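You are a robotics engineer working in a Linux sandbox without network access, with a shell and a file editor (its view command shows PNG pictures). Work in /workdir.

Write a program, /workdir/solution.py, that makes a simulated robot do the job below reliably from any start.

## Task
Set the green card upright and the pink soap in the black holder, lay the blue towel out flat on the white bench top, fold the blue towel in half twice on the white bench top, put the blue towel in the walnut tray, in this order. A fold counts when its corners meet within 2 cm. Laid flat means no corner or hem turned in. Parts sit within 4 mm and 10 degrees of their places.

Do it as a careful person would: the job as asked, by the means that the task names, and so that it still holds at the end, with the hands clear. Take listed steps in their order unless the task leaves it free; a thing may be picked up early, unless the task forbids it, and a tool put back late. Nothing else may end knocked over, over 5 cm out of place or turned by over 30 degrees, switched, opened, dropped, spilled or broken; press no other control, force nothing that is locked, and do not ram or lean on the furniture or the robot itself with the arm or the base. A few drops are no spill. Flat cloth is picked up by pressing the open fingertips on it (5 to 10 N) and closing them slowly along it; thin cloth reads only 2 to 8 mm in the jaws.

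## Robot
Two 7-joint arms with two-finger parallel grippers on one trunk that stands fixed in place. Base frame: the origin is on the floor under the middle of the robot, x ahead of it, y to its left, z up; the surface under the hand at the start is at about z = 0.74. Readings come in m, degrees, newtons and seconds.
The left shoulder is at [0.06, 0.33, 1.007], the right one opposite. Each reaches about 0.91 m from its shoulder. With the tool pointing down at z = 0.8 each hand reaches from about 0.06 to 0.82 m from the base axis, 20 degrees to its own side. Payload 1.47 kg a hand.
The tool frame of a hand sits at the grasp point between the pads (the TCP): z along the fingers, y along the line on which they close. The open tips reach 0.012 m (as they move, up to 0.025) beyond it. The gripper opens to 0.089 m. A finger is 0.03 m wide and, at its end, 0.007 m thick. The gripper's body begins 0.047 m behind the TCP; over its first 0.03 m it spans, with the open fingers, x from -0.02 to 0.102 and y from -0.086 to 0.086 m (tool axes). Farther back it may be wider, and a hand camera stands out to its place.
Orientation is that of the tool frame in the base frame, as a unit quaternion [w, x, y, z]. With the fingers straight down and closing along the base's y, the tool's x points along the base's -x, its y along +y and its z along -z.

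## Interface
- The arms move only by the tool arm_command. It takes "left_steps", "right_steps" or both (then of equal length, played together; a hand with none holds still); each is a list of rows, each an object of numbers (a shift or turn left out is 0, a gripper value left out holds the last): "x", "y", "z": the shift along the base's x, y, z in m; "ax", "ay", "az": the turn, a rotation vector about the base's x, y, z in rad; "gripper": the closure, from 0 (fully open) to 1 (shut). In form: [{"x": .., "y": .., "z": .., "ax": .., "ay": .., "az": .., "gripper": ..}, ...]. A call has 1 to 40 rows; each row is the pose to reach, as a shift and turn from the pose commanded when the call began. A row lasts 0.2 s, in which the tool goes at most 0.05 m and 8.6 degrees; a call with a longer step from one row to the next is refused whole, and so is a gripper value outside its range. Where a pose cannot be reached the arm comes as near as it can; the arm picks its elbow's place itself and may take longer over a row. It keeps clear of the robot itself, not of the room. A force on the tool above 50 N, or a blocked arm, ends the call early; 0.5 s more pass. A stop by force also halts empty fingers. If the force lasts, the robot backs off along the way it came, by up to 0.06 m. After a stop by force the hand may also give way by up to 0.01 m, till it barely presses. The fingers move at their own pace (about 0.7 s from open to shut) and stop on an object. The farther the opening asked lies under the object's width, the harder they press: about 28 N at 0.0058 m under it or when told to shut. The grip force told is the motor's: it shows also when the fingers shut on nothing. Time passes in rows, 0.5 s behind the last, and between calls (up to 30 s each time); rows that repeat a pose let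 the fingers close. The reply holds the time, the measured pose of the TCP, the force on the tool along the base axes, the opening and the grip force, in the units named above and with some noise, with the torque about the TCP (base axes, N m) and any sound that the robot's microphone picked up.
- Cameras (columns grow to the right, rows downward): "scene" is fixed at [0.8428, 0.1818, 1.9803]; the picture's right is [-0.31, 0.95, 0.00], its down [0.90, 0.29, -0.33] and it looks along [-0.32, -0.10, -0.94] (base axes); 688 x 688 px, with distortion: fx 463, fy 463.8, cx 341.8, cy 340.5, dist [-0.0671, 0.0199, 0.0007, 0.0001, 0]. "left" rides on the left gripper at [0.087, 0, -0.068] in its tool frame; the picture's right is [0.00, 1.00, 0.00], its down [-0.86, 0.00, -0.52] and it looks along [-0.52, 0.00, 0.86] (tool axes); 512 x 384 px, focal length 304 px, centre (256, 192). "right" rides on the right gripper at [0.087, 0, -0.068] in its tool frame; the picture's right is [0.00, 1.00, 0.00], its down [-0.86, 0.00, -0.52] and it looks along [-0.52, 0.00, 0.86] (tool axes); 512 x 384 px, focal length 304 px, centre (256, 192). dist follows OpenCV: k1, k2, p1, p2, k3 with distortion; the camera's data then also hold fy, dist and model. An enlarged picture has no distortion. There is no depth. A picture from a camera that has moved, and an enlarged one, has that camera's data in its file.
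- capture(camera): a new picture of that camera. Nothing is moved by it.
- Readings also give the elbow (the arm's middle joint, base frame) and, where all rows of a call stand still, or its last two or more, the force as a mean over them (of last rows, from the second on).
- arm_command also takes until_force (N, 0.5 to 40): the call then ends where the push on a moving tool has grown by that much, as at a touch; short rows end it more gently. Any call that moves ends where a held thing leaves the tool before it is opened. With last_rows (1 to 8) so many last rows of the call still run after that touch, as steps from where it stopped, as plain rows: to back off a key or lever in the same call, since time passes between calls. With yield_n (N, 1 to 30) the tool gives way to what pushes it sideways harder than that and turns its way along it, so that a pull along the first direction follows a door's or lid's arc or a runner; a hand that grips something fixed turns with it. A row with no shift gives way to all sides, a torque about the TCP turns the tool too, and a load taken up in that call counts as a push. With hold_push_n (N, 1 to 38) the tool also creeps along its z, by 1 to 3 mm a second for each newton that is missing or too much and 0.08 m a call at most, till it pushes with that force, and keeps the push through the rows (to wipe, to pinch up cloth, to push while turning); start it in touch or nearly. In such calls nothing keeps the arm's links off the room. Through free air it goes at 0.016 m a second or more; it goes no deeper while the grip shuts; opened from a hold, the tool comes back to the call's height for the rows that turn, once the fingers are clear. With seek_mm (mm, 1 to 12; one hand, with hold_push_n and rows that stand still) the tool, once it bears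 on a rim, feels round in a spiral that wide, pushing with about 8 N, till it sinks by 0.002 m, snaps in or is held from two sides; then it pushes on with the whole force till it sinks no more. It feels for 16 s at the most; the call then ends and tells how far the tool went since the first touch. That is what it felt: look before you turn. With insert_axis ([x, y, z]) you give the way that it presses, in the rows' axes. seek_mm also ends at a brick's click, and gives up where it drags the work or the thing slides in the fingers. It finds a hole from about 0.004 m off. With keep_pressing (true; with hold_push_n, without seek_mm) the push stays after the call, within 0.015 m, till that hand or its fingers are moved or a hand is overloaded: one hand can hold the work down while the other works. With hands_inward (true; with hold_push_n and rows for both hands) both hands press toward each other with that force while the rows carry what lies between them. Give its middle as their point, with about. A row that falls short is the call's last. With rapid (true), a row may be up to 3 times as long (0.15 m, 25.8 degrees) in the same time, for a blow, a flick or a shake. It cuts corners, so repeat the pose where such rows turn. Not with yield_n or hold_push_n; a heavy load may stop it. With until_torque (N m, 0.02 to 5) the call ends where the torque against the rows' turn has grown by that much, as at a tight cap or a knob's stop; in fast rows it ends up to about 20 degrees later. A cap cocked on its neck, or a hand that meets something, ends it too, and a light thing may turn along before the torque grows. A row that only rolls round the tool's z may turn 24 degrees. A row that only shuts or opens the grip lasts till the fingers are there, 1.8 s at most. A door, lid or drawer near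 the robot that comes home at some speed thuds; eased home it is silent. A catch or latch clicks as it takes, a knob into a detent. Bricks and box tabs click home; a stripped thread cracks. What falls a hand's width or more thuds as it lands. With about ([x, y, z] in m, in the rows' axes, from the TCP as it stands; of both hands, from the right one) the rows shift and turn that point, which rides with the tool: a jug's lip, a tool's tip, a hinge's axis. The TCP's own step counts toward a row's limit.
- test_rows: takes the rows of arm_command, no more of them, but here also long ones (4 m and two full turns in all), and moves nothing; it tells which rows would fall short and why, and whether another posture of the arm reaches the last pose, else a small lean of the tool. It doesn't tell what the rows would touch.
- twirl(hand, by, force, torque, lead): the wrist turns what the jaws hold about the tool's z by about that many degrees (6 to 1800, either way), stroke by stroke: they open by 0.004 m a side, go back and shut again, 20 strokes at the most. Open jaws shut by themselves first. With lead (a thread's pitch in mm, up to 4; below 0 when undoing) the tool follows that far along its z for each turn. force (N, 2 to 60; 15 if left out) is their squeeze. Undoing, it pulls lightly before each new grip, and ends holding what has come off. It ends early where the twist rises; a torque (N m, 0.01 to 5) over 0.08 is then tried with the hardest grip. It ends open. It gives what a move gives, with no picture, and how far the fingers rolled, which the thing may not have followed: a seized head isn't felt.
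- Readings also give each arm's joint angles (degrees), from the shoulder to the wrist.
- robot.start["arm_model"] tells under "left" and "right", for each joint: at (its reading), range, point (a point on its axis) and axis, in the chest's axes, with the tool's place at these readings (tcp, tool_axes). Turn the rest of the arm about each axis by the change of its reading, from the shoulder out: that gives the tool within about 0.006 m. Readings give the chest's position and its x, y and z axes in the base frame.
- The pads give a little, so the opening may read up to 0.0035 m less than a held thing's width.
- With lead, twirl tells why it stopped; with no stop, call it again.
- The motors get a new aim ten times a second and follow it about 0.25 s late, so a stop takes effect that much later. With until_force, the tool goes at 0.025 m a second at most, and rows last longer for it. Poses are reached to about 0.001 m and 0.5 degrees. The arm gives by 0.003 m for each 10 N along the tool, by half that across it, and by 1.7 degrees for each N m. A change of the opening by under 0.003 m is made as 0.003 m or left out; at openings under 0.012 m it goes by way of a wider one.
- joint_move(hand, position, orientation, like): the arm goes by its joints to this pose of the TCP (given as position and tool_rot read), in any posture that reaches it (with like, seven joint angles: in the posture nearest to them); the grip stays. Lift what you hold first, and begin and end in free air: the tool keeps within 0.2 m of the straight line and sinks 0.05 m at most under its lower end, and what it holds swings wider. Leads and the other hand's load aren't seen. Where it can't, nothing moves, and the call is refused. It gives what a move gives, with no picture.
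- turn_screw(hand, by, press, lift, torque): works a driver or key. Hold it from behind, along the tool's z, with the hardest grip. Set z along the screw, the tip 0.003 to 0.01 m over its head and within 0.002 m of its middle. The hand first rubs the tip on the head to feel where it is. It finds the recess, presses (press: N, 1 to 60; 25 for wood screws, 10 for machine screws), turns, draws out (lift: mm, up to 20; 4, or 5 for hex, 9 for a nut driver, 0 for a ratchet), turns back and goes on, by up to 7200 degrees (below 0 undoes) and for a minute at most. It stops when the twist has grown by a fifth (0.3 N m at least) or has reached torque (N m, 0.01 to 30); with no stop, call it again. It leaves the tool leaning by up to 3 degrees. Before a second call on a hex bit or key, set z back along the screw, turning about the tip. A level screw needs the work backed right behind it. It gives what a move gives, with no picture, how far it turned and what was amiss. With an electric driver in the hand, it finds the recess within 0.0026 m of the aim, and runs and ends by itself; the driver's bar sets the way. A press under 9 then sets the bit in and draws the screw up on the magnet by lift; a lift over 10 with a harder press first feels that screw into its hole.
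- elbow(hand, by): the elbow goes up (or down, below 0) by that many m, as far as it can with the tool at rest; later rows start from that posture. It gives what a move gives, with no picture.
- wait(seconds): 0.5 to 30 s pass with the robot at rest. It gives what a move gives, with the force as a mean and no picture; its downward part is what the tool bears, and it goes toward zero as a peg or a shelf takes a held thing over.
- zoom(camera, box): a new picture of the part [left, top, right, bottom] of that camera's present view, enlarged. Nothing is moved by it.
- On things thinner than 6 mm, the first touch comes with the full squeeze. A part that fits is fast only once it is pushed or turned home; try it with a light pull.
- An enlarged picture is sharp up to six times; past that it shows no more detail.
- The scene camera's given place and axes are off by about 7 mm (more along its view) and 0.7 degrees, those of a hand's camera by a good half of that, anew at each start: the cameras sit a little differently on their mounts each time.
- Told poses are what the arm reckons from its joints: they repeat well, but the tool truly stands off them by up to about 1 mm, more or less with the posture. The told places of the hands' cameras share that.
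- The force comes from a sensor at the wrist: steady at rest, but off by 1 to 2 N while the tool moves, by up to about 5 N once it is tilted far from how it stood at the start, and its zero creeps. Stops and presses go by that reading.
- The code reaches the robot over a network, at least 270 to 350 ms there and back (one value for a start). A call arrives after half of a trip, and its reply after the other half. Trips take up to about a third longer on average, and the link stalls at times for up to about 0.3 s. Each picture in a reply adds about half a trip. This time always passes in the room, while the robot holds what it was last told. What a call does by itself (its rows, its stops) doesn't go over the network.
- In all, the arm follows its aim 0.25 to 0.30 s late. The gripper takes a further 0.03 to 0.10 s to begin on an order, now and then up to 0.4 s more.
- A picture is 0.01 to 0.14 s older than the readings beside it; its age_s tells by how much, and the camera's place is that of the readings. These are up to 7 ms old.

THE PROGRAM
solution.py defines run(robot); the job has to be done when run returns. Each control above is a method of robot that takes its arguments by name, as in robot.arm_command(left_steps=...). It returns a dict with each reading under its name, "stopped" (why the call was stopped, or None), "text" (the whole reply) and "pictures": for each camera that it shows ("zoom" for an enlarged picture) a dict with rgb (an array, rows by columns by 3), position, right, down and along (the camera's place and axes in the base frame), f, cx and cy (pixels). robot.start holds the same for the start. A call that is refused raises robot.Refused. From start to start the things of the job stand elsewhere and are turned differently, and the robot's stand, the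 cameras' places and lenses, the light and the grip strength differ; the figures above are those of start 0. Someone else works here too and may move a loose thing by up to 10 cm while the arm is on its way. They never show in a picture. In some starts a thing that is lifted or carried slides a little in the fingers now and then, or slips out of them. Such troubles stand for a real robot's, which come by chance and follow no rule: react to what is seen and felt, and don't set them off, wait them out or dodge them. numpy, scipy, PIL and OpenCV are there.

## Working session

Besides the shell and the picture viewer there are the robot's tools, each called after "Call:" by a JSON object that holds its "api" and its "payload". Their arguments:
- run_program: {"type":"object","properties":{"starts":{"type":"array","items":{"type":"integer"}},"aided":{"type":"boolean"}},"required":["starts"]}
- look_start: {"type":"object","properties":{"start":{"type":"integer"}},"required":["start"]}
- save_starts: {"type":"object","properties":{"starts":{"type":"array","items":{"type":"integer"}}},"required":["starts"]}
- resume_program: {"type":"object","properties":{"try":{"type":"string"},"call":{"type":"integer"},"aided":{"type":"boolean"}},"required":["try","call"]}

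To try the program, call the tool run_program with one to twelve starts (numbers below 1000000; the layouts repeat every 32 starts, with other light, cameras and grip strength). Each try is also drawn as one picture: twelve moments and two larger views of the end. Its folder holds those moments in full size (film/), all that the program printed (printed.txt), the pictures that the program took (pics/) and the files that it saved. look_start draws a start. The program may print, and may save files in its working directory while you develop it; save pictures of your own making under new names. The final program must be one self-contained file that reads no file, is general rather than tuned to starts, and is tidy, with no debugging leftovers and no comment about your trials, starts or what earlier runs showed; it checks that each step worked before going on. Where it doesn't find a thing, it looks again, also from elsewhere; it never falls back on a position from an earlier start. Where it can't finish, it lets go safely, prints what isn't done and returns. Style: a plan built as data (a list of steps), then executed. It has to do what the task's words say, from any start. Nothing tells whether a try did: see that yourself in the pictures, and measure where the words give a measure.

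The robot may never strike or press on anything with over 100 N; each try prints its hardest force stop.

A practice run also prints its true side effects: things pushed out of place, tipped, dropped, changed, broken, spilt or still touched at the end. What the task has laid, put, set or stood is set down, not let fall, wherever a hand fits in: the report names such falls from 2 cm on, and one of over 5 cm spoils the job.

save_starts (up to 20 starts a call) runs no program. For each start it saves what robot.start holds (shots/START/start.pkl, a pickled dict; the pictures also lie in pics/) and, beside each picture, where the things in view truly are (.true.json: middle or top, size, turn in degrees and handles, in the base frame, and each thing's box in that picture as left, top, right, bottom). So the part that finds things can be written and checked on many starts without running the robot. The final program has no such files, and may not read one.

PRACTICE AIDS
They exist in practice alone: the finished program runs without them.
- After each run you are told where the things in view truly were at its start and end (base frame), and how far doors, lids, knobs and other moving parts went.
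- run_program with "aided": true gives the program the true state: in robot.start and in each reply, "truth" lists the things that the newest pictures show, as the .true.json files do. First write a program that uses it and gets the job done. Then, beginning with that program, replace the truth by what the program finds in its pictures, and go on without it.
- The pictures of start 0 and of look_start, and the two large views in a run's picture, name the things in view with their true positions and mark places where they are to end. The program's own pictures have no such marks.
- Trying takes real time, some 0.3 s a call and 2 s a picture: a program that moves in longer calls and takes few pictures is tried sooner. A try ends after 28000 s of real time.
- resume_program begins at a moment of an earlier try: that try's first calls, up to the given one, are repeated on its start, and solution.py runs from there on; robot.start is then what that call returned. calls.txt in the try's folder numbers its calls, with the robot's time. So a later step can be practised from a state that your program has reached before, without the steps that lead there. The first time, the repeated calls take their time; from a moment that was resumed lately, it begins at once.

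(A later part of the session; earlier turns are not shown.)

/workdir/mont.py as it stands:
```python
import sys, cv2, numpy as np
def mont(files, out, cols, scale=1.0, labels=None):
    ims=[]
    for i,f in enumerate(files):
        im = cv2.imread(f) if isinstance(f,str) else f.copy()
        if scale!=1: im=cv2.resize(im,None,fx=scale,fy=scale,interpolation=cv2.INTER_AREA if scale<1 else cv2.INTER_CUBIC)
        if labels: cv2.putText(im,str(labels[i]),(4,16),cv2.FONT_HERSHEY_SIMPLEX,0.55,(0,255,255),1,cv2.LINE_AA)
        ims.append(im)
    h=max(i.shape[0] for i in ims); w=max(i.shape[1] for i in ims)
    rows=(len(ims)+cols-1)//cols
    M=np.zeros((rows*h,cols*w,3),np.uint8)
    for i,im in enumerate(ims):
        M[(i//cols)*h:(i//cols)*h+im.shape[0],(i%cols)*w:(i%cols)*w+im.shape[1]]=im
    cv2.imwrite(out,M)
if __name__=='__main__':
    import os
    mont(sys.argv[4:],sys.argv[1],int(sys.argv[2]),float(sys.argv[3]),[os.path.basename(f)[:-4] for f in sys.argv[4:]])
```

View /workdir/v/a.png

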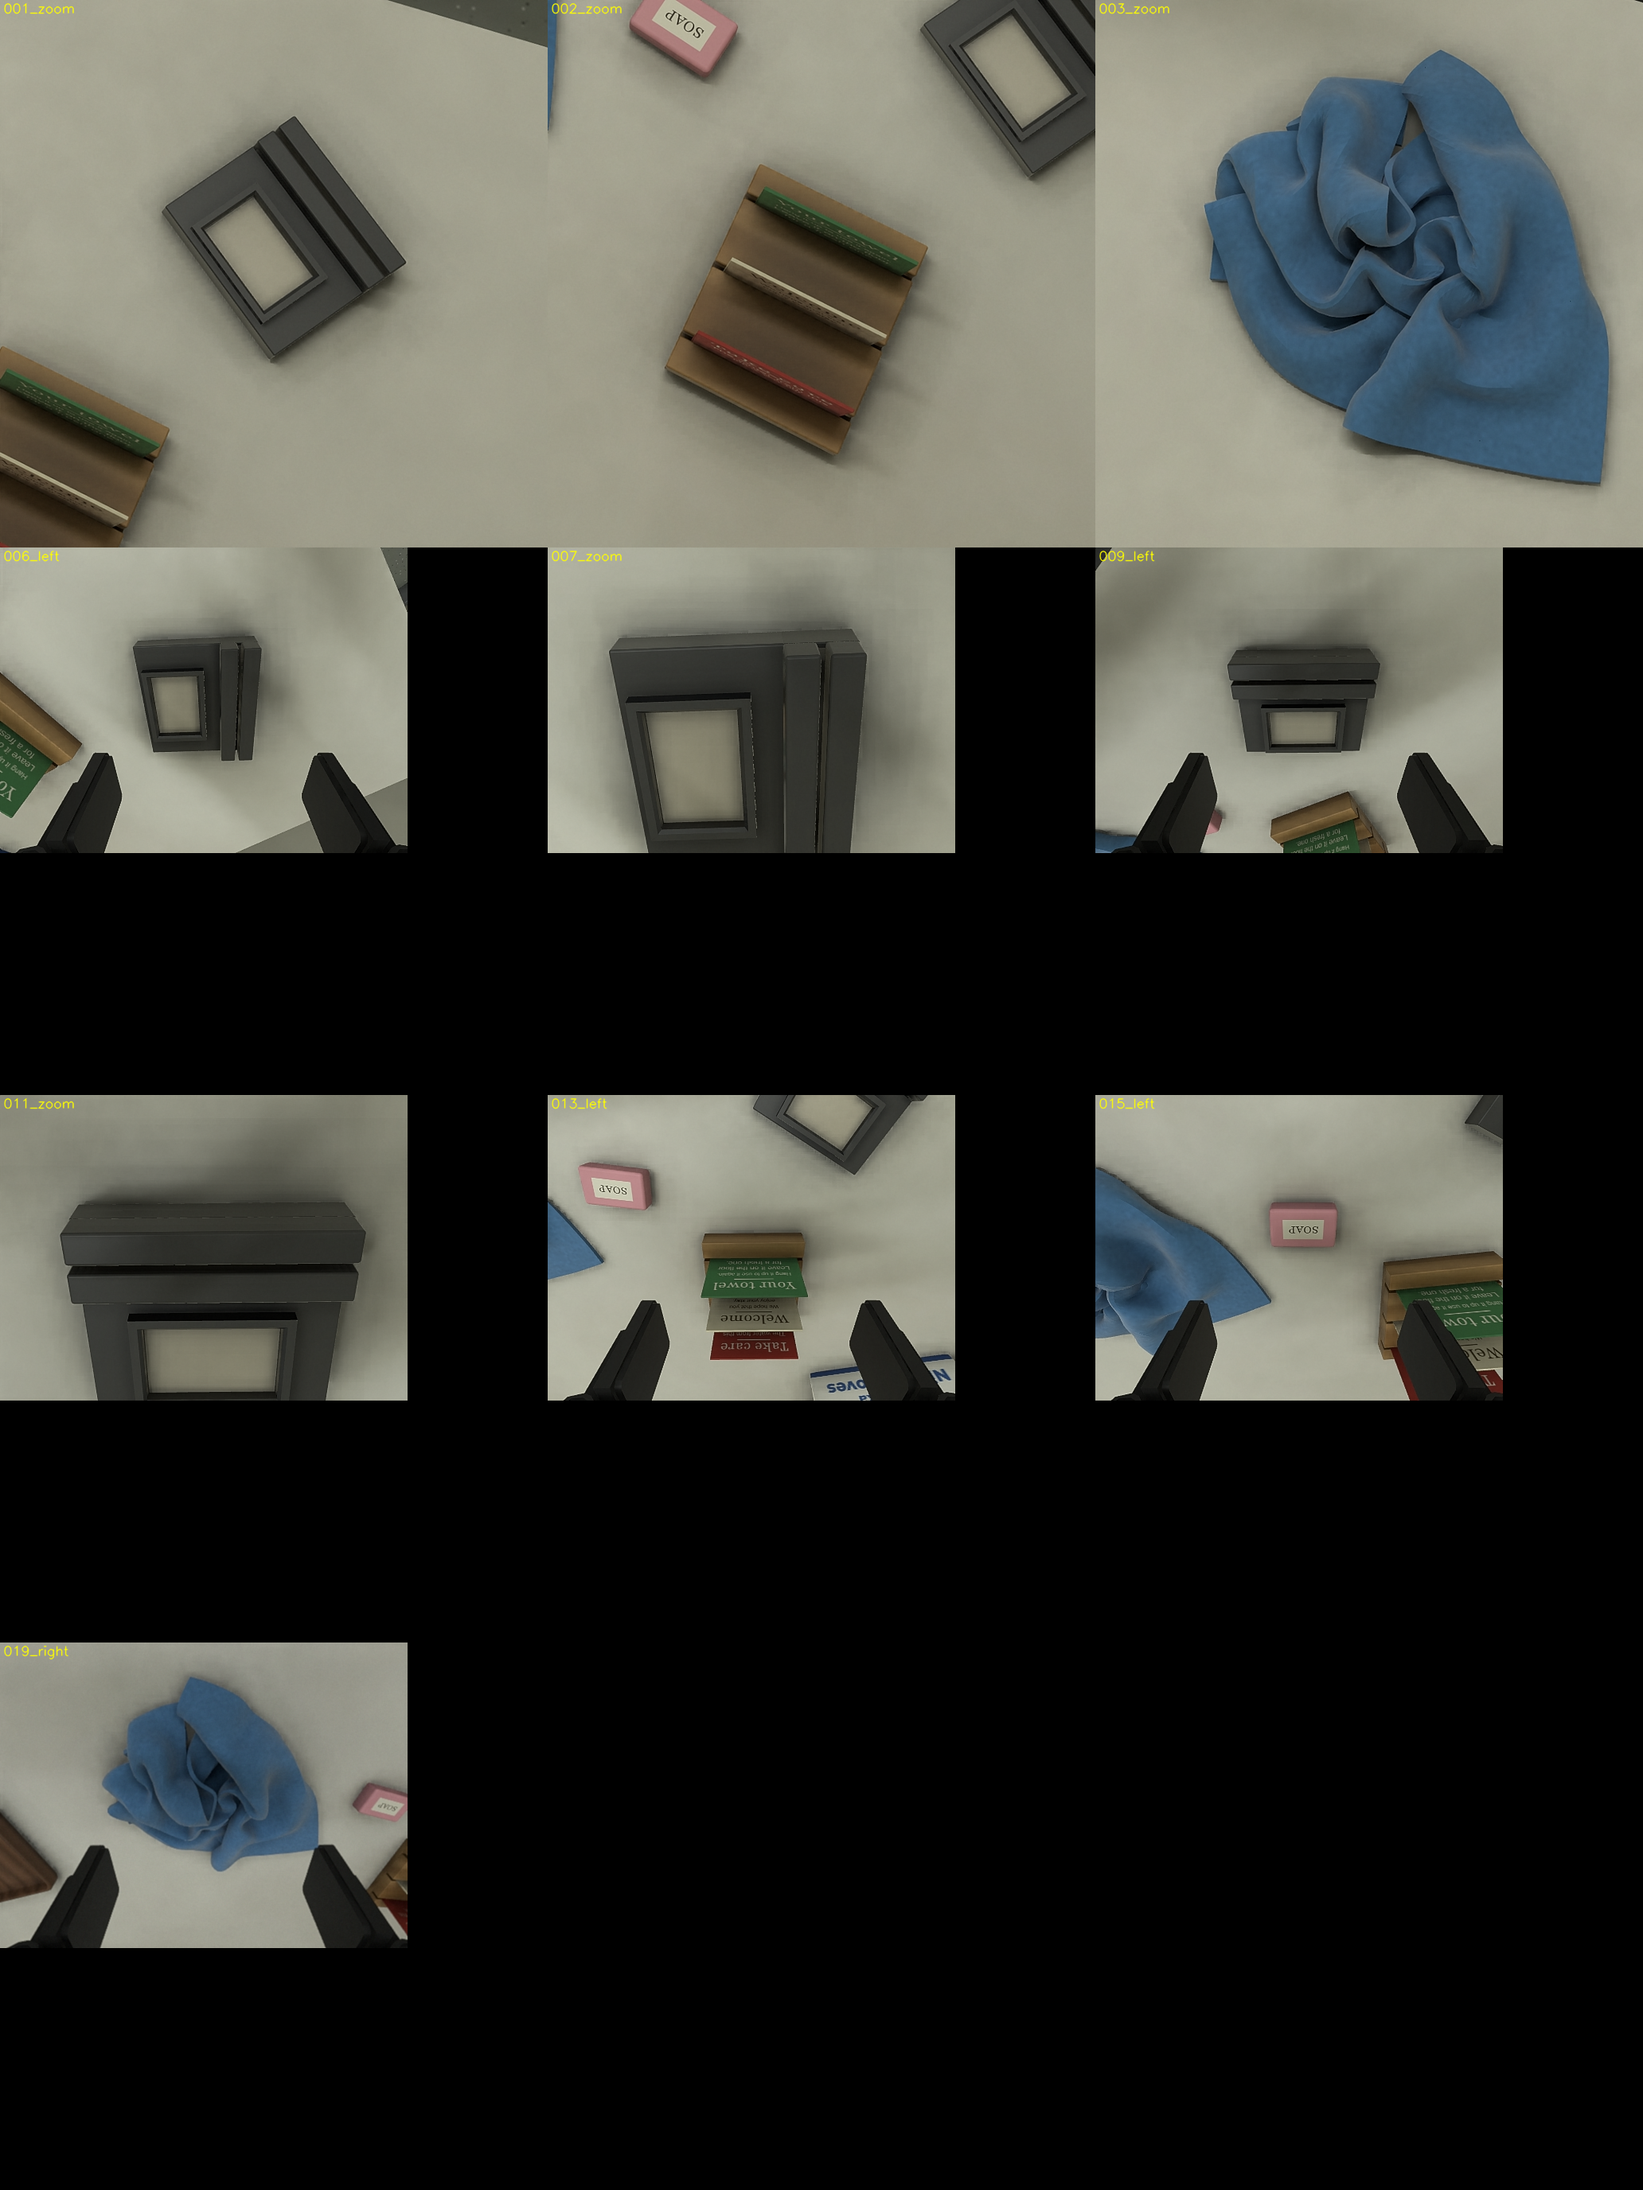

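```bash
cd /workdir && which gcc cc g++ clang; python3 -c "import mujoco" 2>&1 | tail -1; python3 -c "import torch" 2>&1 | tail -1; python3 -c "import numba" 2>&1 | tail -1;  python3 -c "import matplotlib" 2>&1 | tail -1; python3 -c "import sklearn" 2>&1 | tail -1
mkdir -p src && cat > src/a_base.py <<'E'
import math

import cv2
import numpy as np
from scipy import ndimage, optimize
from scipy.spatial.transform import Rotation

HANDS = ("left", "right")
UP = np.array([0.0, 0.0, 1.0])
MAX_OPENING = 0.089


# ---------------------------------------------------------------- geometry

def unit(v):
    v = np.asarray(v, float)
    return v / max(np.linalg.norm(v), 1e-12)


def wrap(angle, period=360.0):
    return (angle + period / 2) % period - period / 2


def direction(angle):
    return np.array([math.cos(math.radians(angle)), math.sin(math.radians(angle))])


def angle_of(v):
    return math.degrees(math.atan2(v[1], v[0]))


def across(v):
    return np.array([-v[1], v[0]])


def at_height(xy, z):
    return np.array([xy[0], xy[1], z], float)


def turn(vector):
    return cv2.Rodrigues(np.asarray(vector, float))[0]


def turn_vector(matrix):
    return Rotation.from_matrix(matrix).as_rotvec()


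def tool_axes(heading, lean=(0.0, 0.0)):
    """Fingers down with the camera side towards `heading`, then the tips swung along `lean` (degrees)."""
    x = at_height(direction(heading), 0.0)
    upright = np.column_stack([x, np.cross(-UP, x), -UP])
    return turn(np.radians([lean[1], -lean[0], 0.0])) @ upright


def tip_reach(opening):
    """How far the fingertips stand beyond the tool point."""
    return 0.025 - 0.013 * (opening / MAX_OPENING) ** 2


class Chain:
    """Kinematics of one arm."""

    def __init__(self, model, chest, chest_axes):
        frame = np.array(chest_axes, float).T
        self.zero = np.radians(model["at"])
        self.limits = np.radians(model["range"])
        self.points = np.array(model["point"]) @ frame.T + chest
        self.axes = np.array([unit(frame @ a) for a in model["axis"]])
        self.tcp = frame @ model["tcp"] + chest
        self.tool = Rotation.from_matrix(frame @ np.array(model["tool_axes"]).T).as_matrix()
        self.shoulder = self.points[0]
        self.spin = np.sign(self.axes[0][2])

    def forward(self, q):
        rot, shift = np.eye(3), np.zeros(3)
        points, axes = np.empty((7, 3)), np.empty((7, 3))
        for i in range(7):
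            points[i], axes[i] = rot @ self.points[i] + shift, rot @ self.axes[i]
            step = turn(axes[i] * (q[i] - self.zero[i]))
            rot, shift = step @ rot, step @ (shift - points[i]) + points[i]
        return rot @ self.tcp + shift, rot @ self.tool, points, axes

    def azimuth(self, position):
        return angle_of(np.asarray(position)[:2] - self.shoulder[:2])

    def solve(self, position, axes, seed=None):
        """Elbow-up joint angles for a pose, or None."""
        if seed is None:
            azimuth = self.azimuth(position)
            roll = self.spin * wrap(azimuth - angle_of(axes[:, 0]))
            seed = np.radians([self.spin * azimuth, 20.0, 0.0, 100.0, 0.0, 80.0, roll])
        q = np.array(seed, float)
        for _ in range(40):
            tcp, tool, points, joint_axes = self.forward(q)
            error = np.r_[position - tcp, 0.3 * cv2.Rodrigues(axes @ tool.T)[0].ravel(), -0.02 * q[2]]
            if np.linalg.norm(error[:6]) < 3e-4 and abs(q[2]) < 0.02:
                return q
            jacobian = np.vstack([np.cross(joint_axes, tcp - points).T, 0.3 * joint_axes.T, 0.02 * np.eye(7)[2]])
            step = np.linalg.solve(jacobian.T @ jacobian + 1e-5 * np.eye(7), jacobian.T @ error)
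            q = np.clip(q + step * min(1.0, 0.4 / np.abs(step).max()), self.limits[:, 0] + 0.05, self.limits[:, 1] - 0.05)
            q[3] = min(q[3], math.radians(150.0))
        return None
E
cat > t1.py <<'E'
exec(open('src/a_base.py').read())
import pickle,time
d=pickle.load(open('shots/0/start.pkl','rb'))
for h in HANDS:
    c=Chain(d['arm_model'][h],np.array(d['chest position']),d['chest axes'])
    for s in (1,5,9):
        e=pickle.load(open(f'shots/{s}/start.pkl','rb'))
        print(h,c.forward(np.radians(e[h+'_joint angles']))[0].round(4),e[h+'_position'])
    t=time.time()
    for p,hd in (([0.5,0.1,0.8],0),([0.5,0.1,0.8],60),([0.6,-0.4,0.8],-100)):
        q=c.solve(np.array(p),tool_axes(hd)); print(None if q is None else np.degrees(q).round(1))
    print(time.time()-t)
for lean in (-20,0,15,30,45,60,90):
    out=[]
    for z in (0.765,0.85,0.95,1.05,1.15,1.25):
        ok=[r for r in np.arange(0.1,0.95,0.01) if c.solve(np.array([0.06+r,-0.33,z]),tool_axes(0,(lean,0))) is not None]
        out.append(f'{z}: {min(ok):.2f}-{max(ok):.2f}' if ok else 'none')
    print(lean,out)
E
python3 t1.py
```

```text
ModuleNotFoundError: No module named 'torch'
ModuleNotFoundError: No module named 'numba'
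ModuleNotFoundError: No module named 'matplotlib'
ModuleNotFoundError: No module named 'sklearn'
left [0.2547 0.68   1.0848] [0.2549, 0.6801, 1.0851]
left [0.4247 0.3241 1.0423] [0.4244, 0.3242, 1.042]
left [0.1861 0.7101 1.0734] [0.1864, 0.7099, 1.0737]
[ 27.6  19.3   0.  122.2  -0.   38.6  27.6]
[ 27.6  19.3   0.  122.2  -0.   38.6  87.6]
None
0.0070002079010009766
right [ 0.4615 -0.0328  1.0085] [0.4614, -0.0321, 1.0089]
right [ 0.4487 -0.1125  1.0146] [0.4487, -0.1126, 1.0146]
right [0.4627 0.0138 1.0932] [0.4626, 0.0147, 1.0932]
[44.4 38.8  0.  90.2  0.  51.  44.3]
[ 44.4  38.8   0.   90.2   0.   51.  -15.7]
[ -7.3  26.7   0.  110.4   0.   42.9  92.6]
0.001970052719116211
-20 ['0.765: 0.28-0.63', '0.85: 0.27-0.62', '0.95: 0.20-0.60', '1.05: 0.10-0.56', '1.15: 0.10-0.49', '1.25: 0.10-0.39']
0 ['0.765: 0.37-0.72', '0.85: 0.36-0.71', '0.95: 0.30-0.69', '1.05: 0.12-0.65', '1.15: 0.10-0.59', '1.25: 0.10-0.50']
15 ['0.765: 0.43-0.78', '0.85: 0.43-0.78', '0.95: 0.39-0.76', '1.05: 0.27-0.73', '1.15: 0.10-0.67', '1.25: 0.10-0.59']
30 ['0.765: 0.48-0.83', '0.85: 0.49-0.83', '0.95: 0.46-0.82', '1.05: 0.39-0.80', '1.15: 0.10-0.75', '1.25: 0.10-0.68']
45 ['0.765: 0.50-0.86', '0.85: 0.52-0.87', '0.95: 0.52-0.87', '1.05: 0.48-0.85', '1.15: 0.10-0.82', '1.25: 0.10-0.76']
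60 ['0.765: 0.48-0.87', '0.85: 0.53-0.89', '0.95: 0.55-0.90', '1.05: 0.53-0.89', '1.15: 0.47-0.86', '1.25: 0.10-0.82']
90 ['0.765: 0.61-0.81', '0.85: 0.59-0.85', '0.95: 0.52-0.88', '1.05: 0.54-0.89', '1.15: 0.54-0.89', '1.25: 0.49-0.87']which: no gcc in (/usr/local/sbin:/usr/local/bin:/usr/sbin:/usr/bin:/sbin:/bin)
which: no cc in (/usr/local/sbin:/usr/local/bin:/usr/sbin:/usr/bin:/sbin:/bin)
which: no g++ in (/usr/local/sbin:/usr/local/bin:/usr/sbin:/usr/bin:/sbin:/bin)
which: no clang in (/usr/local/sbin:/usr/local/bin:/usr/sbin:/usr/bin:/sbin:/bin)
```

```bash
cd /workdir && python3 -c "import mujoco; print(mujoco.__version__)"; sed -i 's/q\[3\] = min(q\[3\], math.radians(150.0))/q[3] = max(q[3], math.radians(32.0))/' src/a_base.py && python3 t1.py | tail -7
```

```text
3.10.0
-20 ['0.765: 0.14-0.63', '0.85: 0.10-0.62', '0.95: 0.10-0.60', '1.05: 0.10-0.55', '1.15: 0.10-0.49', '1.25: 0.10-0.39']
0 ['0.765: 0.23-0.72', '0.85: 0.20-0.71', '0.95: 0.10-0.69', '1.05: 0.10-0.65', '1.15: 0.10-0.59', '1.25: 0.10-0.49']
15 ['0.765: 0.29-0.78', '0.85: 0.28-0.78', '0.95: 0.12-0.76', '1.05: 0.10-0.72', '1.15: 0.10-0.67', '1.25: 0.10-0.59']
30 ['0.765: 0.33-0.83', '0.85: 0.34-0.83', '0.95: 0.28-0.82', '1.05: 0.11-0.79', '1.15: 0.10-0.75', '1.25: 0.10-0.68']
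45 ['0.765: 0.32-0.86', '0.85: 0.38-0.87', '0.95: 0.37-0.87', '1.05: 0.21-0.85', '1.15: 0.10-0.81', '1.25: 0.10-0.76']
60 ['0.765: 0.40-0.87', '0.85: 0.37-0.89', '0.95: 0.41-0.89', '1.05: 0.37-0.89', '1.15: 0.19-0.86', '1.25: 0.10-0.82']
90 ['0.765: 0.61-0.80', '0.85: 0.59-0.85', '0.95: 0.52-0.87', '1.05: 0.40-0.89', '1.15: 0.38-0.88', '1.25: 0.22-0.87']
```

```bash
cd /workdir && cat > src/b_rig.py <<'E'


# ---------------------------------------------------------------- the robot

class Pose:
    """A hand's place: position, heading of its camera side, lean of its fingers, and optionally an opening."""

    def __init__(self, position, heading, lean=(0.0, 0.0), opening=None):
        self.position = np.array(position, float)
        self.heading = float(heading)
        self.lean = np.array(lean, float)
        self.opening = opening

    @property
    def axes(self):
        return tool_axes(self.heading, self.lean)

    def but(self, shift=(0.0, 0.0, 0.0), z=None, **changes):
        fields = dict(position=self.position, heading=self.heading, lean=self.lean, opening=None)
        fields.update(changes)
        pose = Pose(**fields)
        pose.position += shift
        if z is not None:
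            pose.position[2] = z
        return pose


class Rig:
    """The robot's calls, with its newest readings."""

    def __init__(self, robot):
        self.robot = robot
        self.state = dict(robot.start)
        chest = np.array(self.state["chest position"], float)
        self.chain = {h: Chain(robot.start["arm_model"][h], chest, self.state["chest axes"]) for h in HANDS}

    def call(self, control, **arguments):
        reply = getattr(self.robot, control)(**arguments)
        self.state.update(reply)
        return reply

    def position(self, hand):
        return np.array(self.state[hand + "_position"], float)

    def axes(self, hand):
        w, x, y, z = self.state[hand + "_tool_rot"]
        return Rotation.from_quat([x, y, z, w]).as_matrix()

    def opening(self, hand):
        return self.state[hand + "_opening"]

    def force(self, hand):
        return np.array(self.state[hand + "_ft_force"], float)

    def joints(self, hand):
        return np.array(self.state[hand + "_joint angles"], float)

    def pose(self, hand):
        axes = self.axes(hand)
        fingers = axes[:, 2]
        lean = unit(fingers[:2]) * math.degrees(math.atan2(np.linalg.norm(fingers[:2]), -fingers[2]))
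        upright = turn(np.radians([-lean[1], lean[0], 0.0])) @ axes
        return Pose(self.position(hand), angle_of(upright[:, 0]), lean)

    def roll(self, hand, pose):
        """The wrist's turn away from its middle."""
        return wrap(pose.heading - self.chain[hand].azimuth(pose.position))

    def between(self, hand, a, b, share):
        """The pose part way from a to b, with the wrist turning the way that its range allows."""
        chain = self.chain[hand]
        sweep = wrap(chain.azimuth(b.position) - chain.azimuth(a.position)) + self.roll(hand, b) - self.roll(hand, a)
        return Pose(a.position + share * (b.position - a.position), a.heading + share * sweep,
                    a.lean + share * (b.lean - a.lean), b.opening)

    def sample(self, paths, speed):
        """Poses one row apart along the hands' paths."""
        last = {h: self.pose(h) for h in paths}
        rows = {h: [] for h in paths}
        for leg in range(max(len(p) for p in paths.values())):
            goals = {h: p[min(leg, len(p) - 1)] for h, p in paths.items()}
            count = 1
            for h, goal in goals.items():
                half = self.between(h, last[h], goal, 0.5)
                spin = 2 * math.hypot(half.heading - last[h].heading, np.linalg.norm(half.lean - last[h].lean))
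                shift = np.linalg.norm(goal.position - last[h].position)
                count = max(count, math.ceil(shift / min(0.2 * speed, 0.047)), math.ceil(spin / 7.5))
            for h, goal in goals.items():
                rows[h] += [self.between(h, last[h], goal, (i + 1) / count) for i in range(count)]
            last = goals
        return rows

    def play(self, rows, **options):
        """Send poses as rows, in as few calls as may be. Returns why the arms stopped, or None."""
        total, done = max(len(r) for r in rows.values()), 0
        while done < total:
            steps = {}
            for h, poses in rows.items():
                origin, axes = self.position(h), self.axes(h)
                steps[h] = []
                for pose in poses[done:done + 40]:
                    spin = turn_vector(pose.axes @ axes.T)
                    if np.linalg.norm(spin) > 2.8:
                        break
                    row = dict(zip(("x", "y", "z", "ax", "ay", "az"), np.r_[pose.position - origin, spin].tolist()))
                    if pose.opening is not None:
                        row["gripper"] = float(np.clip(1.0 - pose.opening / MAX_OPENING, 0.0, 1.0))
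                    steps[h].append(row)
            count = min(len(s) for s in steps.values())
            reply = self.call("arm_command", **{h + "_steps": s[:count] for h, s in steps.items()}, **options)
            if reply["stopped"]:
                return reply["stopped"]
            done += count
        return None

    def move(self, paths, speed=0.235, **options):
        return self.play(self.sample(paths, speed), **options)
E
cat > dev.py <<'E'
import glob, os, time, json
for _f in sorted(glob.glob('/workdir/src/*.py')):
    exec(compile(open(_f).read(), _f, 'exec'), globals())
np.set_printoptions(precision=4, suppress=True, linewidth=200)
def truth(r, name):
    st = r.state if hasattr(r,'state') else r
    for t in st.get('truth') or []:
        if t['name']==name: return t
def proj(p, X):
    v=np.asarray(X)-p['position']; return np.array([p['cx']+p['f']*(v@p['right'])/(v@p['along']), p['cy']+p['f']*(v@p['down'])/(v@p['along'])])
def szoom(rig, X, half=0.25):
    p=rig.robot.start['pictures']['scene'] if 'scene' in rig.robot.start['pictures'] else None
    if p is None:
        p=rig.call('capture',camera='scene')['pictures']['scene']; rig.robot.start['pictures']['scene']=p
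    u,w=proj(p,X); s=half*p['f']/((np.asarray(X)-p['position'])@p['along'])
    return rig.call('zoom',camera='scene',box=[int(max(u-s,0)),int(max(w-s,0)),int(min(u+s,688)),int(min(w+s,688))])
def show(rig, tag):
    s=rig.state
    print(f"[{s['clock']:.1f} rt{time.time()-T0:.0f}] {tag} stop={s.get('stopped')}", *[f"{h[0]}: p={rig.position(h)} F={rig.force(h)} o={rig.opening(h)}" for h in HANDS])
T0=time.time()
E
cat > solution.py <<'E'
exec(open('/workdir/dev.py').read())
def run(robot):
    rig=Rig(robot)
    t=truth(rig,'blue towel'); C=np.array(t['own_corners']); mid=np.array(t['centre'])
    rig.move({'left':[Pose([0.45,0.35,0.98],0,opening=0.04)],'right':[Pose([0.35,-0.3,0.98],0,opening=0.04)]}); show(rig,'ready')
    print(rig.state['text'])
    A=C[2]; B=C[3]
    dA=unit([-0.75,-0.66]); dB=unit([0.97,0.25])
    pa=Pose(at_height(A[:2]+dA*0.028,0.79),angle_of(-dA)); pb=Pose(at_height(B[:2]+dB*0.028,0.80),angle_of(dB))
    rig.move({'left':[pa.but(z=0.88),pa]}); show(rig,'over')
    rig.call('capture',camera='left')
    rig.move({'left':[pa.but(z=0.755)]},until_force=3); show(rig,'touch')
    p=rig.pose('left')
    rig.play({'left':[p]*3+[p.but(opening=o) for o in np.linspace(0.036,0,8)]+[p]*3},hold_push_n=6); show(rig,'pinched')
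    print(rig.state['text'])
    rig.call('capture',camera='left')
    rig.move({'left':[pa.but(z=0.82)]},speed=0.08); show(rig,'lifted')
    rig.call('capture',camera='left')
    rig.move({'right':[pb.but(z=0.88),pb]}); show(rig,'over')
    rig.call('capture',camera='right')
    rig.move({'right':[pb.but(z=0.755)]},until_force=3); show(rig,'touch')
    p=rig.pose('right')
    rig.play({'right':[p]*3+[p.but(opening=o) for o in np.linspace(0.036,0,8)]+[p]*3},hold_push_n=6); show(rig,'pinched')
    rig.move({'right':[pb.but(z=0.82)]},speed=0.08); show(rig,'lifted')
    rig.call('capture',camera='right')
    print(truth(rig,'blue towel'))
    rig.move({'left':[pa.but(z=0.95),Pose([0.60,0.05,1.10],45,(15,-5))],'right':[pb.but(z=0.95),Pose([0.60,-0.17,1.10],-45,(15,5))]},speed=0.15); show(rig,'up')
    szoom(rig,[0.6,-0.06,0.9]); print(truth(rig,'blue towel'))
    for k in range(8):
        r=rig.move({'left':[rig.pose('left').but(shift=(0,0.005,0))],'right':[rig.pose('right').but(shift=(0,-0.005,0))]}); show(rig,'stretch')
        if abs(rig.force('left')[1]-rig.force('right')[1])>3: break
    szoom(rig,[0.6,-0.06,0.9]); print(truth(rig,'blue towel'))
    L,R=rig.pose('left'),rig.pose('right')
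    def both(x,z,lean): return L.but(position=[x,L.position[1],z],lean=(lean,0),heading=135),R.but(position=[x,R.position[1],z],lean=(lean,0),heading=-135)
    way=[both(0.72,1.10,25),both(0.72,1.04,25),both(0.43,0.79,0),both(0.41,0.77,0)]
    rig.move({'left':[w[0] for w in way],'right':[w[1] for w in way]},speed=0.12); show(rig,'laid')
    rig.move({h:[rig.pose(h).but(opening=0.04)]*3+[rig.pose(h).but(z=0.9)] for h in HANDS},speed=0.12); show(rig,'released')
    rig.move({'left':[Pose([0.35,0.35,0.98],0,opening=0.04)],'right':[Pose([0.35,-0.35,0.98],0,opening=0.04)]}); show(rig,'ready')
    szoom(rig,[0.56,-0.06,0.74]); print(truth(rig,'blue towel'))
E
```

```text
(no output)
```

Call:
{"api": "run_program", "payload": {"starts": [0], "aided": true}}

```text
start 0: the program ran to its end; ended at 70 s after 30 calls; force stops 0; side effects: none; picture: runs/005_start0/film.png
truly, at the start (base frame, m): black holder middle [0.545, 0.366, 0.755], turned 51.0 degrees; green card middle [0.683, 0.277, 0.783], turned -99.0 degrees; pink soap middle [0.591, 0.164, 0.749], turned -106.0 degrees; blue towel middle [0.577, -0.051, 0.759], its own corners [[0.514, -0.07, 0.743], [0.627, -0.151, 0.743], [0.671, 0.107, 0.744], [0.453, -0.066, 0.753]], 33% lying open; white bench top top [0.729, -0.1, 0.74], turned -90.0 degrees; tray top [0.62, -0.424, 0.745], turned -72.0 degrees; walnut tray middle [0.62, -0.424, 0.752], turned -72.0 degrees
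truly, at the end (base frame, m): black holder middle [0.545, 0.366, 0.755], turned 51.0 degrees; green card middle [0.683, 0.277, 0.783], turned -99.0 degrees; pink soap middle [0.591, 0.164, 0.749], turned -106.0 degrees; blue towel middle [0.607, 0.048, 0.755], its own corners [[0.521, -0.053, 0.743], [0.766, 0.012, 0.743], [0.393, 0.11, 0.75], [0.634, 0.052, 0.748]], 38% lying open; white bench top top [0.729, -0.1, 0.74], turned -90.0 degrees; tray top [0.62, -0.424, 0.745], turned -72.0 degrees; walnut tray middle [0.62, -0.424, 0.752], turned -72.0 degrees; cream card middle [0.724, 0.27, 0.783], turned -99.0 degrees; oak card rack middle [0.724, 0.27, 0.751], turned -99.0 degrees
0009
{'name': 'blue towel', 'centre': [0.57, -0.021, 0.856], 'corners': [[0.62, 0.06, 1.077], [0.532, 0.056, 0.797], [0.487, -0.116, 0.752], [0.618, -0.149, 0.761]], 'top_z': 1.092, 'own_corners': [[0.51, -0.071, 0.743], [0.618, -0.149, 0.761], [0.618, 0.064, 1.092], [0.579, 0.056, 0.84]], 'lies_open': 0.21}
[46.0 rt85] stretch stop=None l: p=[0.6    0.0549 1.1002] F=[ 0.  -0.1 -0.8] o=0.0045 r: p=[ 0.6004 -0.1747  1.1004] F=[ 0.1 -0.2  0.1] o=0.0009
[47.1 rt87] stretch stop=None l: p=[0.5999 0.0602 1.0998] F=[-0.3 -0.2 -0.7] o=0.0045 r: p=[ 0.6008 -0.18    1.1001] F=[0.  0.  0.1] o=0.0009
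[48.2 rt89] stretch stop=None l: p=[0.6    0.065  1.0998] F=[ 0.1  0.1 -0.9] o=0.0045 r: p=[ 0.6002 -0.1847  1.1002] F=[0.3 0.1 0.1] o=0.0009
[49.3 rt91] stretch stop=None l: p=[0.5996 0.0698 1.0995] F=[ 0.4  0.  -0.7] o=0.0045 r: p=[ 0.6003 -0.1898  1.1003] F=[-0.1  0.1  0.3] o=0.0009
[50.4 rt92] stretch stop=None l: p=[0.6002 0.0746 1.0999] F=[ 0.1 -0.2 -0.5] o=0.0045 r: p=[ 0.6008 -0.1954  1.1003] F=[ 0.  -0.1 -0.2] o=0.0009
[51.5 rt95] stretch stop=None l: p=[0.5997 0.08   1.0997] F=[ 0.  -0.2 -0.5] o=0.0045 r: p=[ 0.6002 -0.2001  1.1002] F=[0.2 0.2 0.2] o=0.0009
[52.5 rt97] stretch stop=None l: p=[0.5998 0.0852 1.1001] F=[ 0.2 -0.5 -0.4] o=0.0045 r: p=[ 0.6005 -0.2047  1.1003] F=[0.1 0.1 0.1] o=0.0009
[53.6 rt98] stretch stop=None l: p=[0.5999 0.0894 1.0998] F=[-0.2 -0.1 -0.8] o=0.0045 r: p=[ 0.6002 -0.2106  1.1002] F=[-0.2  0.   0.1] o=0.0009
{'name': 'blue towel', 'centre': [0.576, 0.007, 0.855], 'corners': [[0.682, -0.068, 0.743], [0.618, 0.103, 1.092], [0.513, 0.101, 0.833], [0.527, -0.137, 0.753]], 'top_z': 1.092, 'own_corners': [[0.51, -0.071, 0.743], [0.682, -0.068, 0.743], [0.618, 0.103, 1.092], [0.598, 0.092, 0.842]], 'lies_open': 0.23}
[61.8 rt116] laid stop=None l: p=[0.41   0.0897 0.7711] F=[0.6 0.  0.9] o=0.0039 r: p=[ 0.41   -0.2102  0.77  ] F=[-0.2  0.3  0.3] o=0.0009
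[64.9 rt121] released stop=None l: p=[0.4103 0.0898 0.8998] F=[-0.2  0.   0.1] o=0.0399 r: p=[ 0.4098 -0.211   0.9005] F=[-0.2 -0.2  0.2] o=0.0396
[69.3 rt123] ready stop=None l: p=[0.3495 0.3502 0.9795] F=[-0.2 -0.1 -0.1] o=0.0399 r: p=[ 0.3507 -0.3492  0.9797] F=[ 0.2  0.1 -0.1] o=0.0396
{'name': 'blue towel', 'centre': [0.607, 0.048, 0.755], 'corners': [[0.766, 0.012, 0.743], [0.678, 0.129, 0.754], [0.393, 0.11, 0.75], [0.521, -0.053, 0.743]], 'top_z': 0.798, 'own_corners': [[0.521, -0.053, 0.743], [0.766, 0.012, 0.743], [0.393, 0.11, 0.75], [0.634, 0.052, 0.748]], 'lies_open': 0.38}
```

```bash
cd /workdir; grep '^\[' runs/005_start0/printed.txt | head -12 | cut -c1-200; cat runs/005_start0/calls.txt | head -16 | tr '\n' ';'; python3 - <<'E'
import glob
from mont import *
fs=[f for f in sorted(glob.glob('runs/005_start0/pics/*.png')) if '/000_' not in f]
ims=[cv2.imread(f) for f in fs]
ims=[cv2.resize(i,(int(i.shape[1]*384/i.shape[0]),384),interpolation=cv2.INTER_AREA) for i in ims]
mont(ims,'v/a.png',3,1,[f.split('/')[-1] for f in fs])
E
```

```text
[6.5 rt4] ready stop=None l: p=[0.4501 0.3495 0.9802] F=[ 0.  -0.3  0.2] o=0.0396 r: p=[ 0.3494 -0.2999  0.9798] F=[ 0.2  0.  -0.1] o=0.0396
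[9.6 rt6] over stop=None l: p=[0.6499 0.089  0.7897] F=[ 0.1  0.  -0.2] o=0.0396 r: p=[ 0.3498 -0.2998  0.9801] F=[-0.1  0.  -0.1] o=0.0396
[12.1 rt9] touch stop=stopped in row 1 (left hand): the force on the tool changed by as much as was asked; the commanded pose now lies on the row's line, as far along as the tool got l: p=[0.6505 0.08
[22.0 rt29] pinched stop=None l: p=[0.6521 0.0884 0.7687] F=[1.2 0.1 5.3] o=0.006 r: p=[ 0.3497 -0.2999  0.9801] F=[ 0.  -0.3  0. ] o=0.0396
[24.1 rt34] lifted stop=None l: p=[0.6479 0.0894 0.8146] F=[ 0.1  0.1 -0.2] o=0.0045 r: p=[ 0.3498 -0.2999  0.98  ] F=[ 0.  -0.1  0. ] o=0.0396
[27.4 rt40] over stop=None l: p=[0.6478 0.0891 0.8152] F=[ 0.1  0.  -0.1] o=0.0045 r: p=[ 0.4792 -0.0583  0.7993] F=[ 0.3 -0.4  0.1] o=0.0396
[30.2 rt47] touch stop=stopped in row 1 (right hand): the force on the tool changed by as much as was asked; the commanded pose now lies on the row's line, as far along as the tool got l: p=[0.6478 0.
[38.8 rt70] pinched stop=None l: p=[0.6478 0.0892 0.8152] F=[ 0.1 -0.1 -0.2] o=0.0045 r: p=[ 0.4815 -0.058   0.7739] F=[-0.7  0.4  5.8] o=0.0012
[40.4 rt73] lifted stop=None l: p=[0.6478 0.0892 0.8152] F=[ 0.2 -0.1 -0.2] o=0.0045 r: p=[ 0.4787 -0.0601  0.816 ] F=[ 0.  -0.3 -0.2] o=0.0009
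[44.5 rt82] up stop=None l: p=[0.6    0.0501 1.0995] F=[-0.1  0.1 -0.6] o=0.0045 r: p=[ 0.6002 -0.1701  1.1002] F=[-0.1 -0.2  0. ] o=0.0009
[46.0 rt85] stretch stop=None l: p=[0.6    0.0549 1.1002] F=[ 0.  -0.1 -0.8] o=0.0045 r: p=[ 0.6004 -0.1747  1.1004] F=[ 0.1 -0.2  0.1] o=0.0009
[47.1 rt87] stretch stop=None l: p=[0.5999 0.0602 1.0998] F=[-0.3 -0.2 -0.7] o=0.0045 r: p=[ 0.6008 -0.18    1.1001] F=[0.  0.  0.1] o=0.0009
1 5.0 s arm_command;2 6.5 s arm_command;3 9.6 s arm_command;4 9.8 s capture;5 12.1 s arm_command;6 22.0 s arm_command;7 22.3 s capture;8 24.1 s arm_command;9 24.4 s capture;10 27.4 s arm_command;11 27.8 s capture;12 30.2 s arm_command;13 38.8 s arm_command;14 40.4 s arm_command;15 40.6 s capture;16 44.5 s arm_command;
```

View /workdir/v/a.png

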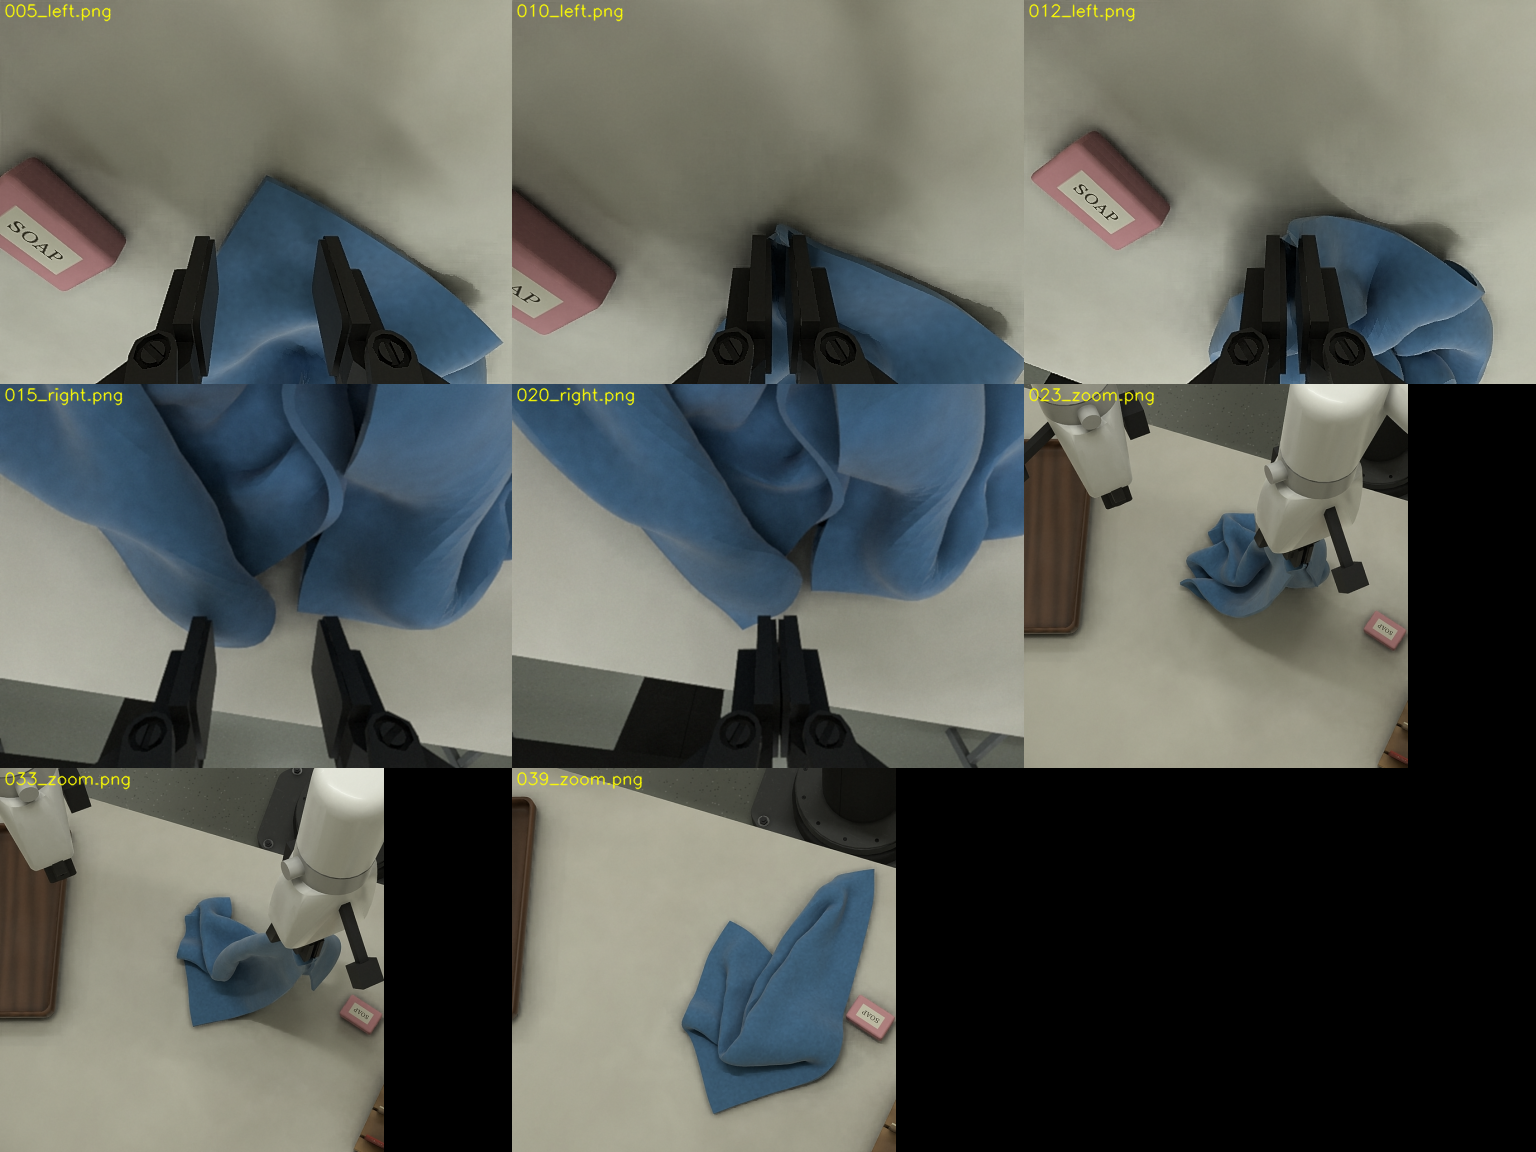

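```bash
cd /workdir && cat > src/c_view.py <<'E'


# ---------------------------------------------------------------- pictures

class View:
    """A picture with its camera."""

    def __init__(self, picture):
        self.rgb = np.ascontiguousarray(picture["rgb"])
        self.position = np.array(picture["position"], float)
        told = np.column_stack([picture["right"], picture["down"], picture["along"]])
        self.axes = Rotation.from_matrix(told).as_matrix()
        self.focal = np.array([picture["f"], picture.get("fy", picture["f"])], float)
        self.centre = np.array([picture["cx"], picture["cy"]], float) - 0.5
        self.dist = np.array(picture["dist"], float) if "dist" in picture else None
        self.size = np.array(self.rgb.shape[1::-1])

    def project(self, points):
        local = (np.asarray(points, float) - self.position) @ self.axes
        flat = local[..., :2] / np.maximum(local[..., 2:], 1e-4)
        if self.dist is not None:
            k1, k2, p1, p2, k3 = self.dist
            x, y = flat[..., 0], flat[..., 1]
            r2 = np.minimum(x * x + y * y, 1.5)
            radial = 1 + r2 * (k1 + r2 * (k2 + r2 * k3))
            flat = np.stack([x * radial + 2 * p1 * x * y + p2 * (r2 + 2 * x * x),
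                             y * radial + p1 * (r2 + 2 * y * y) + 2 * p2 * x * y], -1)
        return flat * self.focal + self.centre

    def rays(self, pixels):
        flat = (np.asarray(pixels, float) - self.centre) / self.focal
        if self.dist is not None:
            flat = cv2.undistortPoints(flat.reshape(-1, 1, 2), np.eye(3), self.dist).reshape(flat.shape)
        return np.concatenate([flat, np.ones_like(flat[..., :1])], -1) @ self.axes.T

    def onto(self, pixels, z):
        """Where the rays of these pixels meet the level z."""
        rays = self.rays(pixels)
        return self.position + rays * ((z - self.position[2]) / rays[..., 2:])

    def inside(self, pixels, margin=0):
        return np.all((pixels >= margin) & (pixels <= self.size - 1 - margin), -1)


class Grid:
    """A level raster: columns run along x and rows along y."""

    def __init__(self, low, high, cell):
        self.low, self.cell = np.array(low, float), cell
        self.shape = tuple(np.ceil((np.array(high) - self.low) / cell).astype(int)[::-1])

    def place(self, cells):
        return self.low + np.asarray(cells, float) * self.cell

    def index(self, xy):
        return (np.asarray(xy, float)[..., :2] - self.low) / self.cell

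    def places(self, mask):
        return self.place(np.argwhere(mask)[:, ::-1])

    def read(self, image, xy, order=1, outside=0.0):
        cells = self.index(xy)
        return ndimage.map_coordinates(image, [np.atleast_1d(cells[..., 1]), np.atleast_1d(cells[..., 0])],
                                       output=np.float32, order=order, cval=outside)

    def from_above(self, view, z, image=None):
        """The picture laid onto the level z, and where it has pixels."""
        rows, columns = np.mgrid[:self.shape[0], :self.shape[1]]
        points = np.dstack([self.place(np.dstack([columns, rows])), np.full(self.shape, z)])
        pixels = view.project(points).astype(np.float32)
        laid = cv2.remap(view.rgb if image is None else image, pixels[..., 0], pixels[..., 1], cv2.INTER_LINEAR)
        return laid, view.inside(pixels)
E
cat > t2.py <<'E'
exec(open('dev.py').read())
import pickle
from mont import mont
ims=[]
for s in range(32):
    d=pickle.load(open(f'shots/{s}/start.pkl','rb')); v=View(d['pictures']['scene'])
    T={t['name']:t for t in json.load(open(f'shots/{s}/pics/000_scene.true.json'))['things']}
    b=np.array(T['white bench top']['top'])
    g=Grid(b[:2]-[0.38,0.62],b[:2]+[0.37,0.62],0.002)
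    im,ok=g.from_above(v,0.74)
    f=im.astype(float)
    blue=(f[...,2]>1.35*f[...,0]+8)
    n,lab,st,_=cv2.connectedComponentsWithStats(blue.astype(np.uint8)); k=1+np.argmax(st[1:,4])
    print(s, round(st[k,4]*4e-6/T['blue towel']['lies_open'],3), v.position, end=' | ')
    im=np.ascontiguousarray(im[...,::-1])
    for y,c in ((0.33,(0,0,255)),(-0.33,(255,0,0))):
        for r in (0.71,0.82):
            cv2.circle(im,tuple(g.index([0.06,y]).astype(int).tolist()),int(r/0.002),c,2)
    ims.append(np.ascontiguousarray(im.transpose(1,0,2)[::-1,::-1]))
mont(ims,'v/a.png',5,0.6,list(range(32)))
E
python3 t2.py
```

```text
0 0.122 [0.8428 0.1818 1.9803] | 1 0.122 [0.6755 0.2214 1.9868] | 2 0.113 [0.6369 0.2053 1.9673] | 3 0.108 [0.6978 0.0922 1.9065] | 4 0.104 [0.4882 0.0084 2.0202] | 5 0.104 [ 0.6439 -0.2543  1.8814] | 6 0.122 [0.787  0.3113 1.8762] | 7 0.112 [0.5906 0.1523 1.8454] | 8 0.091 [ 0.4711 -0.2841  1.8508] | 9 0.123 [0.6175 0.6029 1.8198] | 10 0.109 [ 0.6347 -0.0648  1.8148] | 11 0.126 [ 0.8175 -0.1184  1.8684] | 12 0.084 [ 0.5998 -0.3111  1.8895] | 13 0.109 [ 0.8617 -0.204   1.9135] | 14 0.123 [0.6972 0.1179 1.9969] | 15 0.124 [ 0.7227 -0.0938  1.9375] | 16 0.123 [0.8668 0.2761 1.9299] | 17 0.123 [0.7977 0.055  2.0122] | 18 0.089 [ 0.7948 -0.0563  1.8493] | 19 0.12 [ 0.7429 -0.2905  1.8667] | 20 0.119 [ 0.6706 -0.2256  1.9211] | 21 0.117 [ 0.8327 -0.0766  1.8606] | 22 0.121 [ 0.7611 -0.1828  1.9297] | 23 0.098 [ 0.2274 -0.0292  1.9573] | 24 0.127 [ 0.6843 -0.2731  2.204 ] | 25 0.108 [ 0.301  -0.0304  1.9273] | 26 0.125 [0.1268 0.2665 1.8106] | 27 0.12 [ 0.7626 -0.0299  2.0161] | 28 0.118 [0.7845 0.1279 1.8546] | 29 0.113 [ 0.5176 -0.1055  2.1316] | 30 0.116 [ 0.5037 -0.335   2.0721] | 31 0.12 [0.6395 0.2753 1.8394] | 
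```

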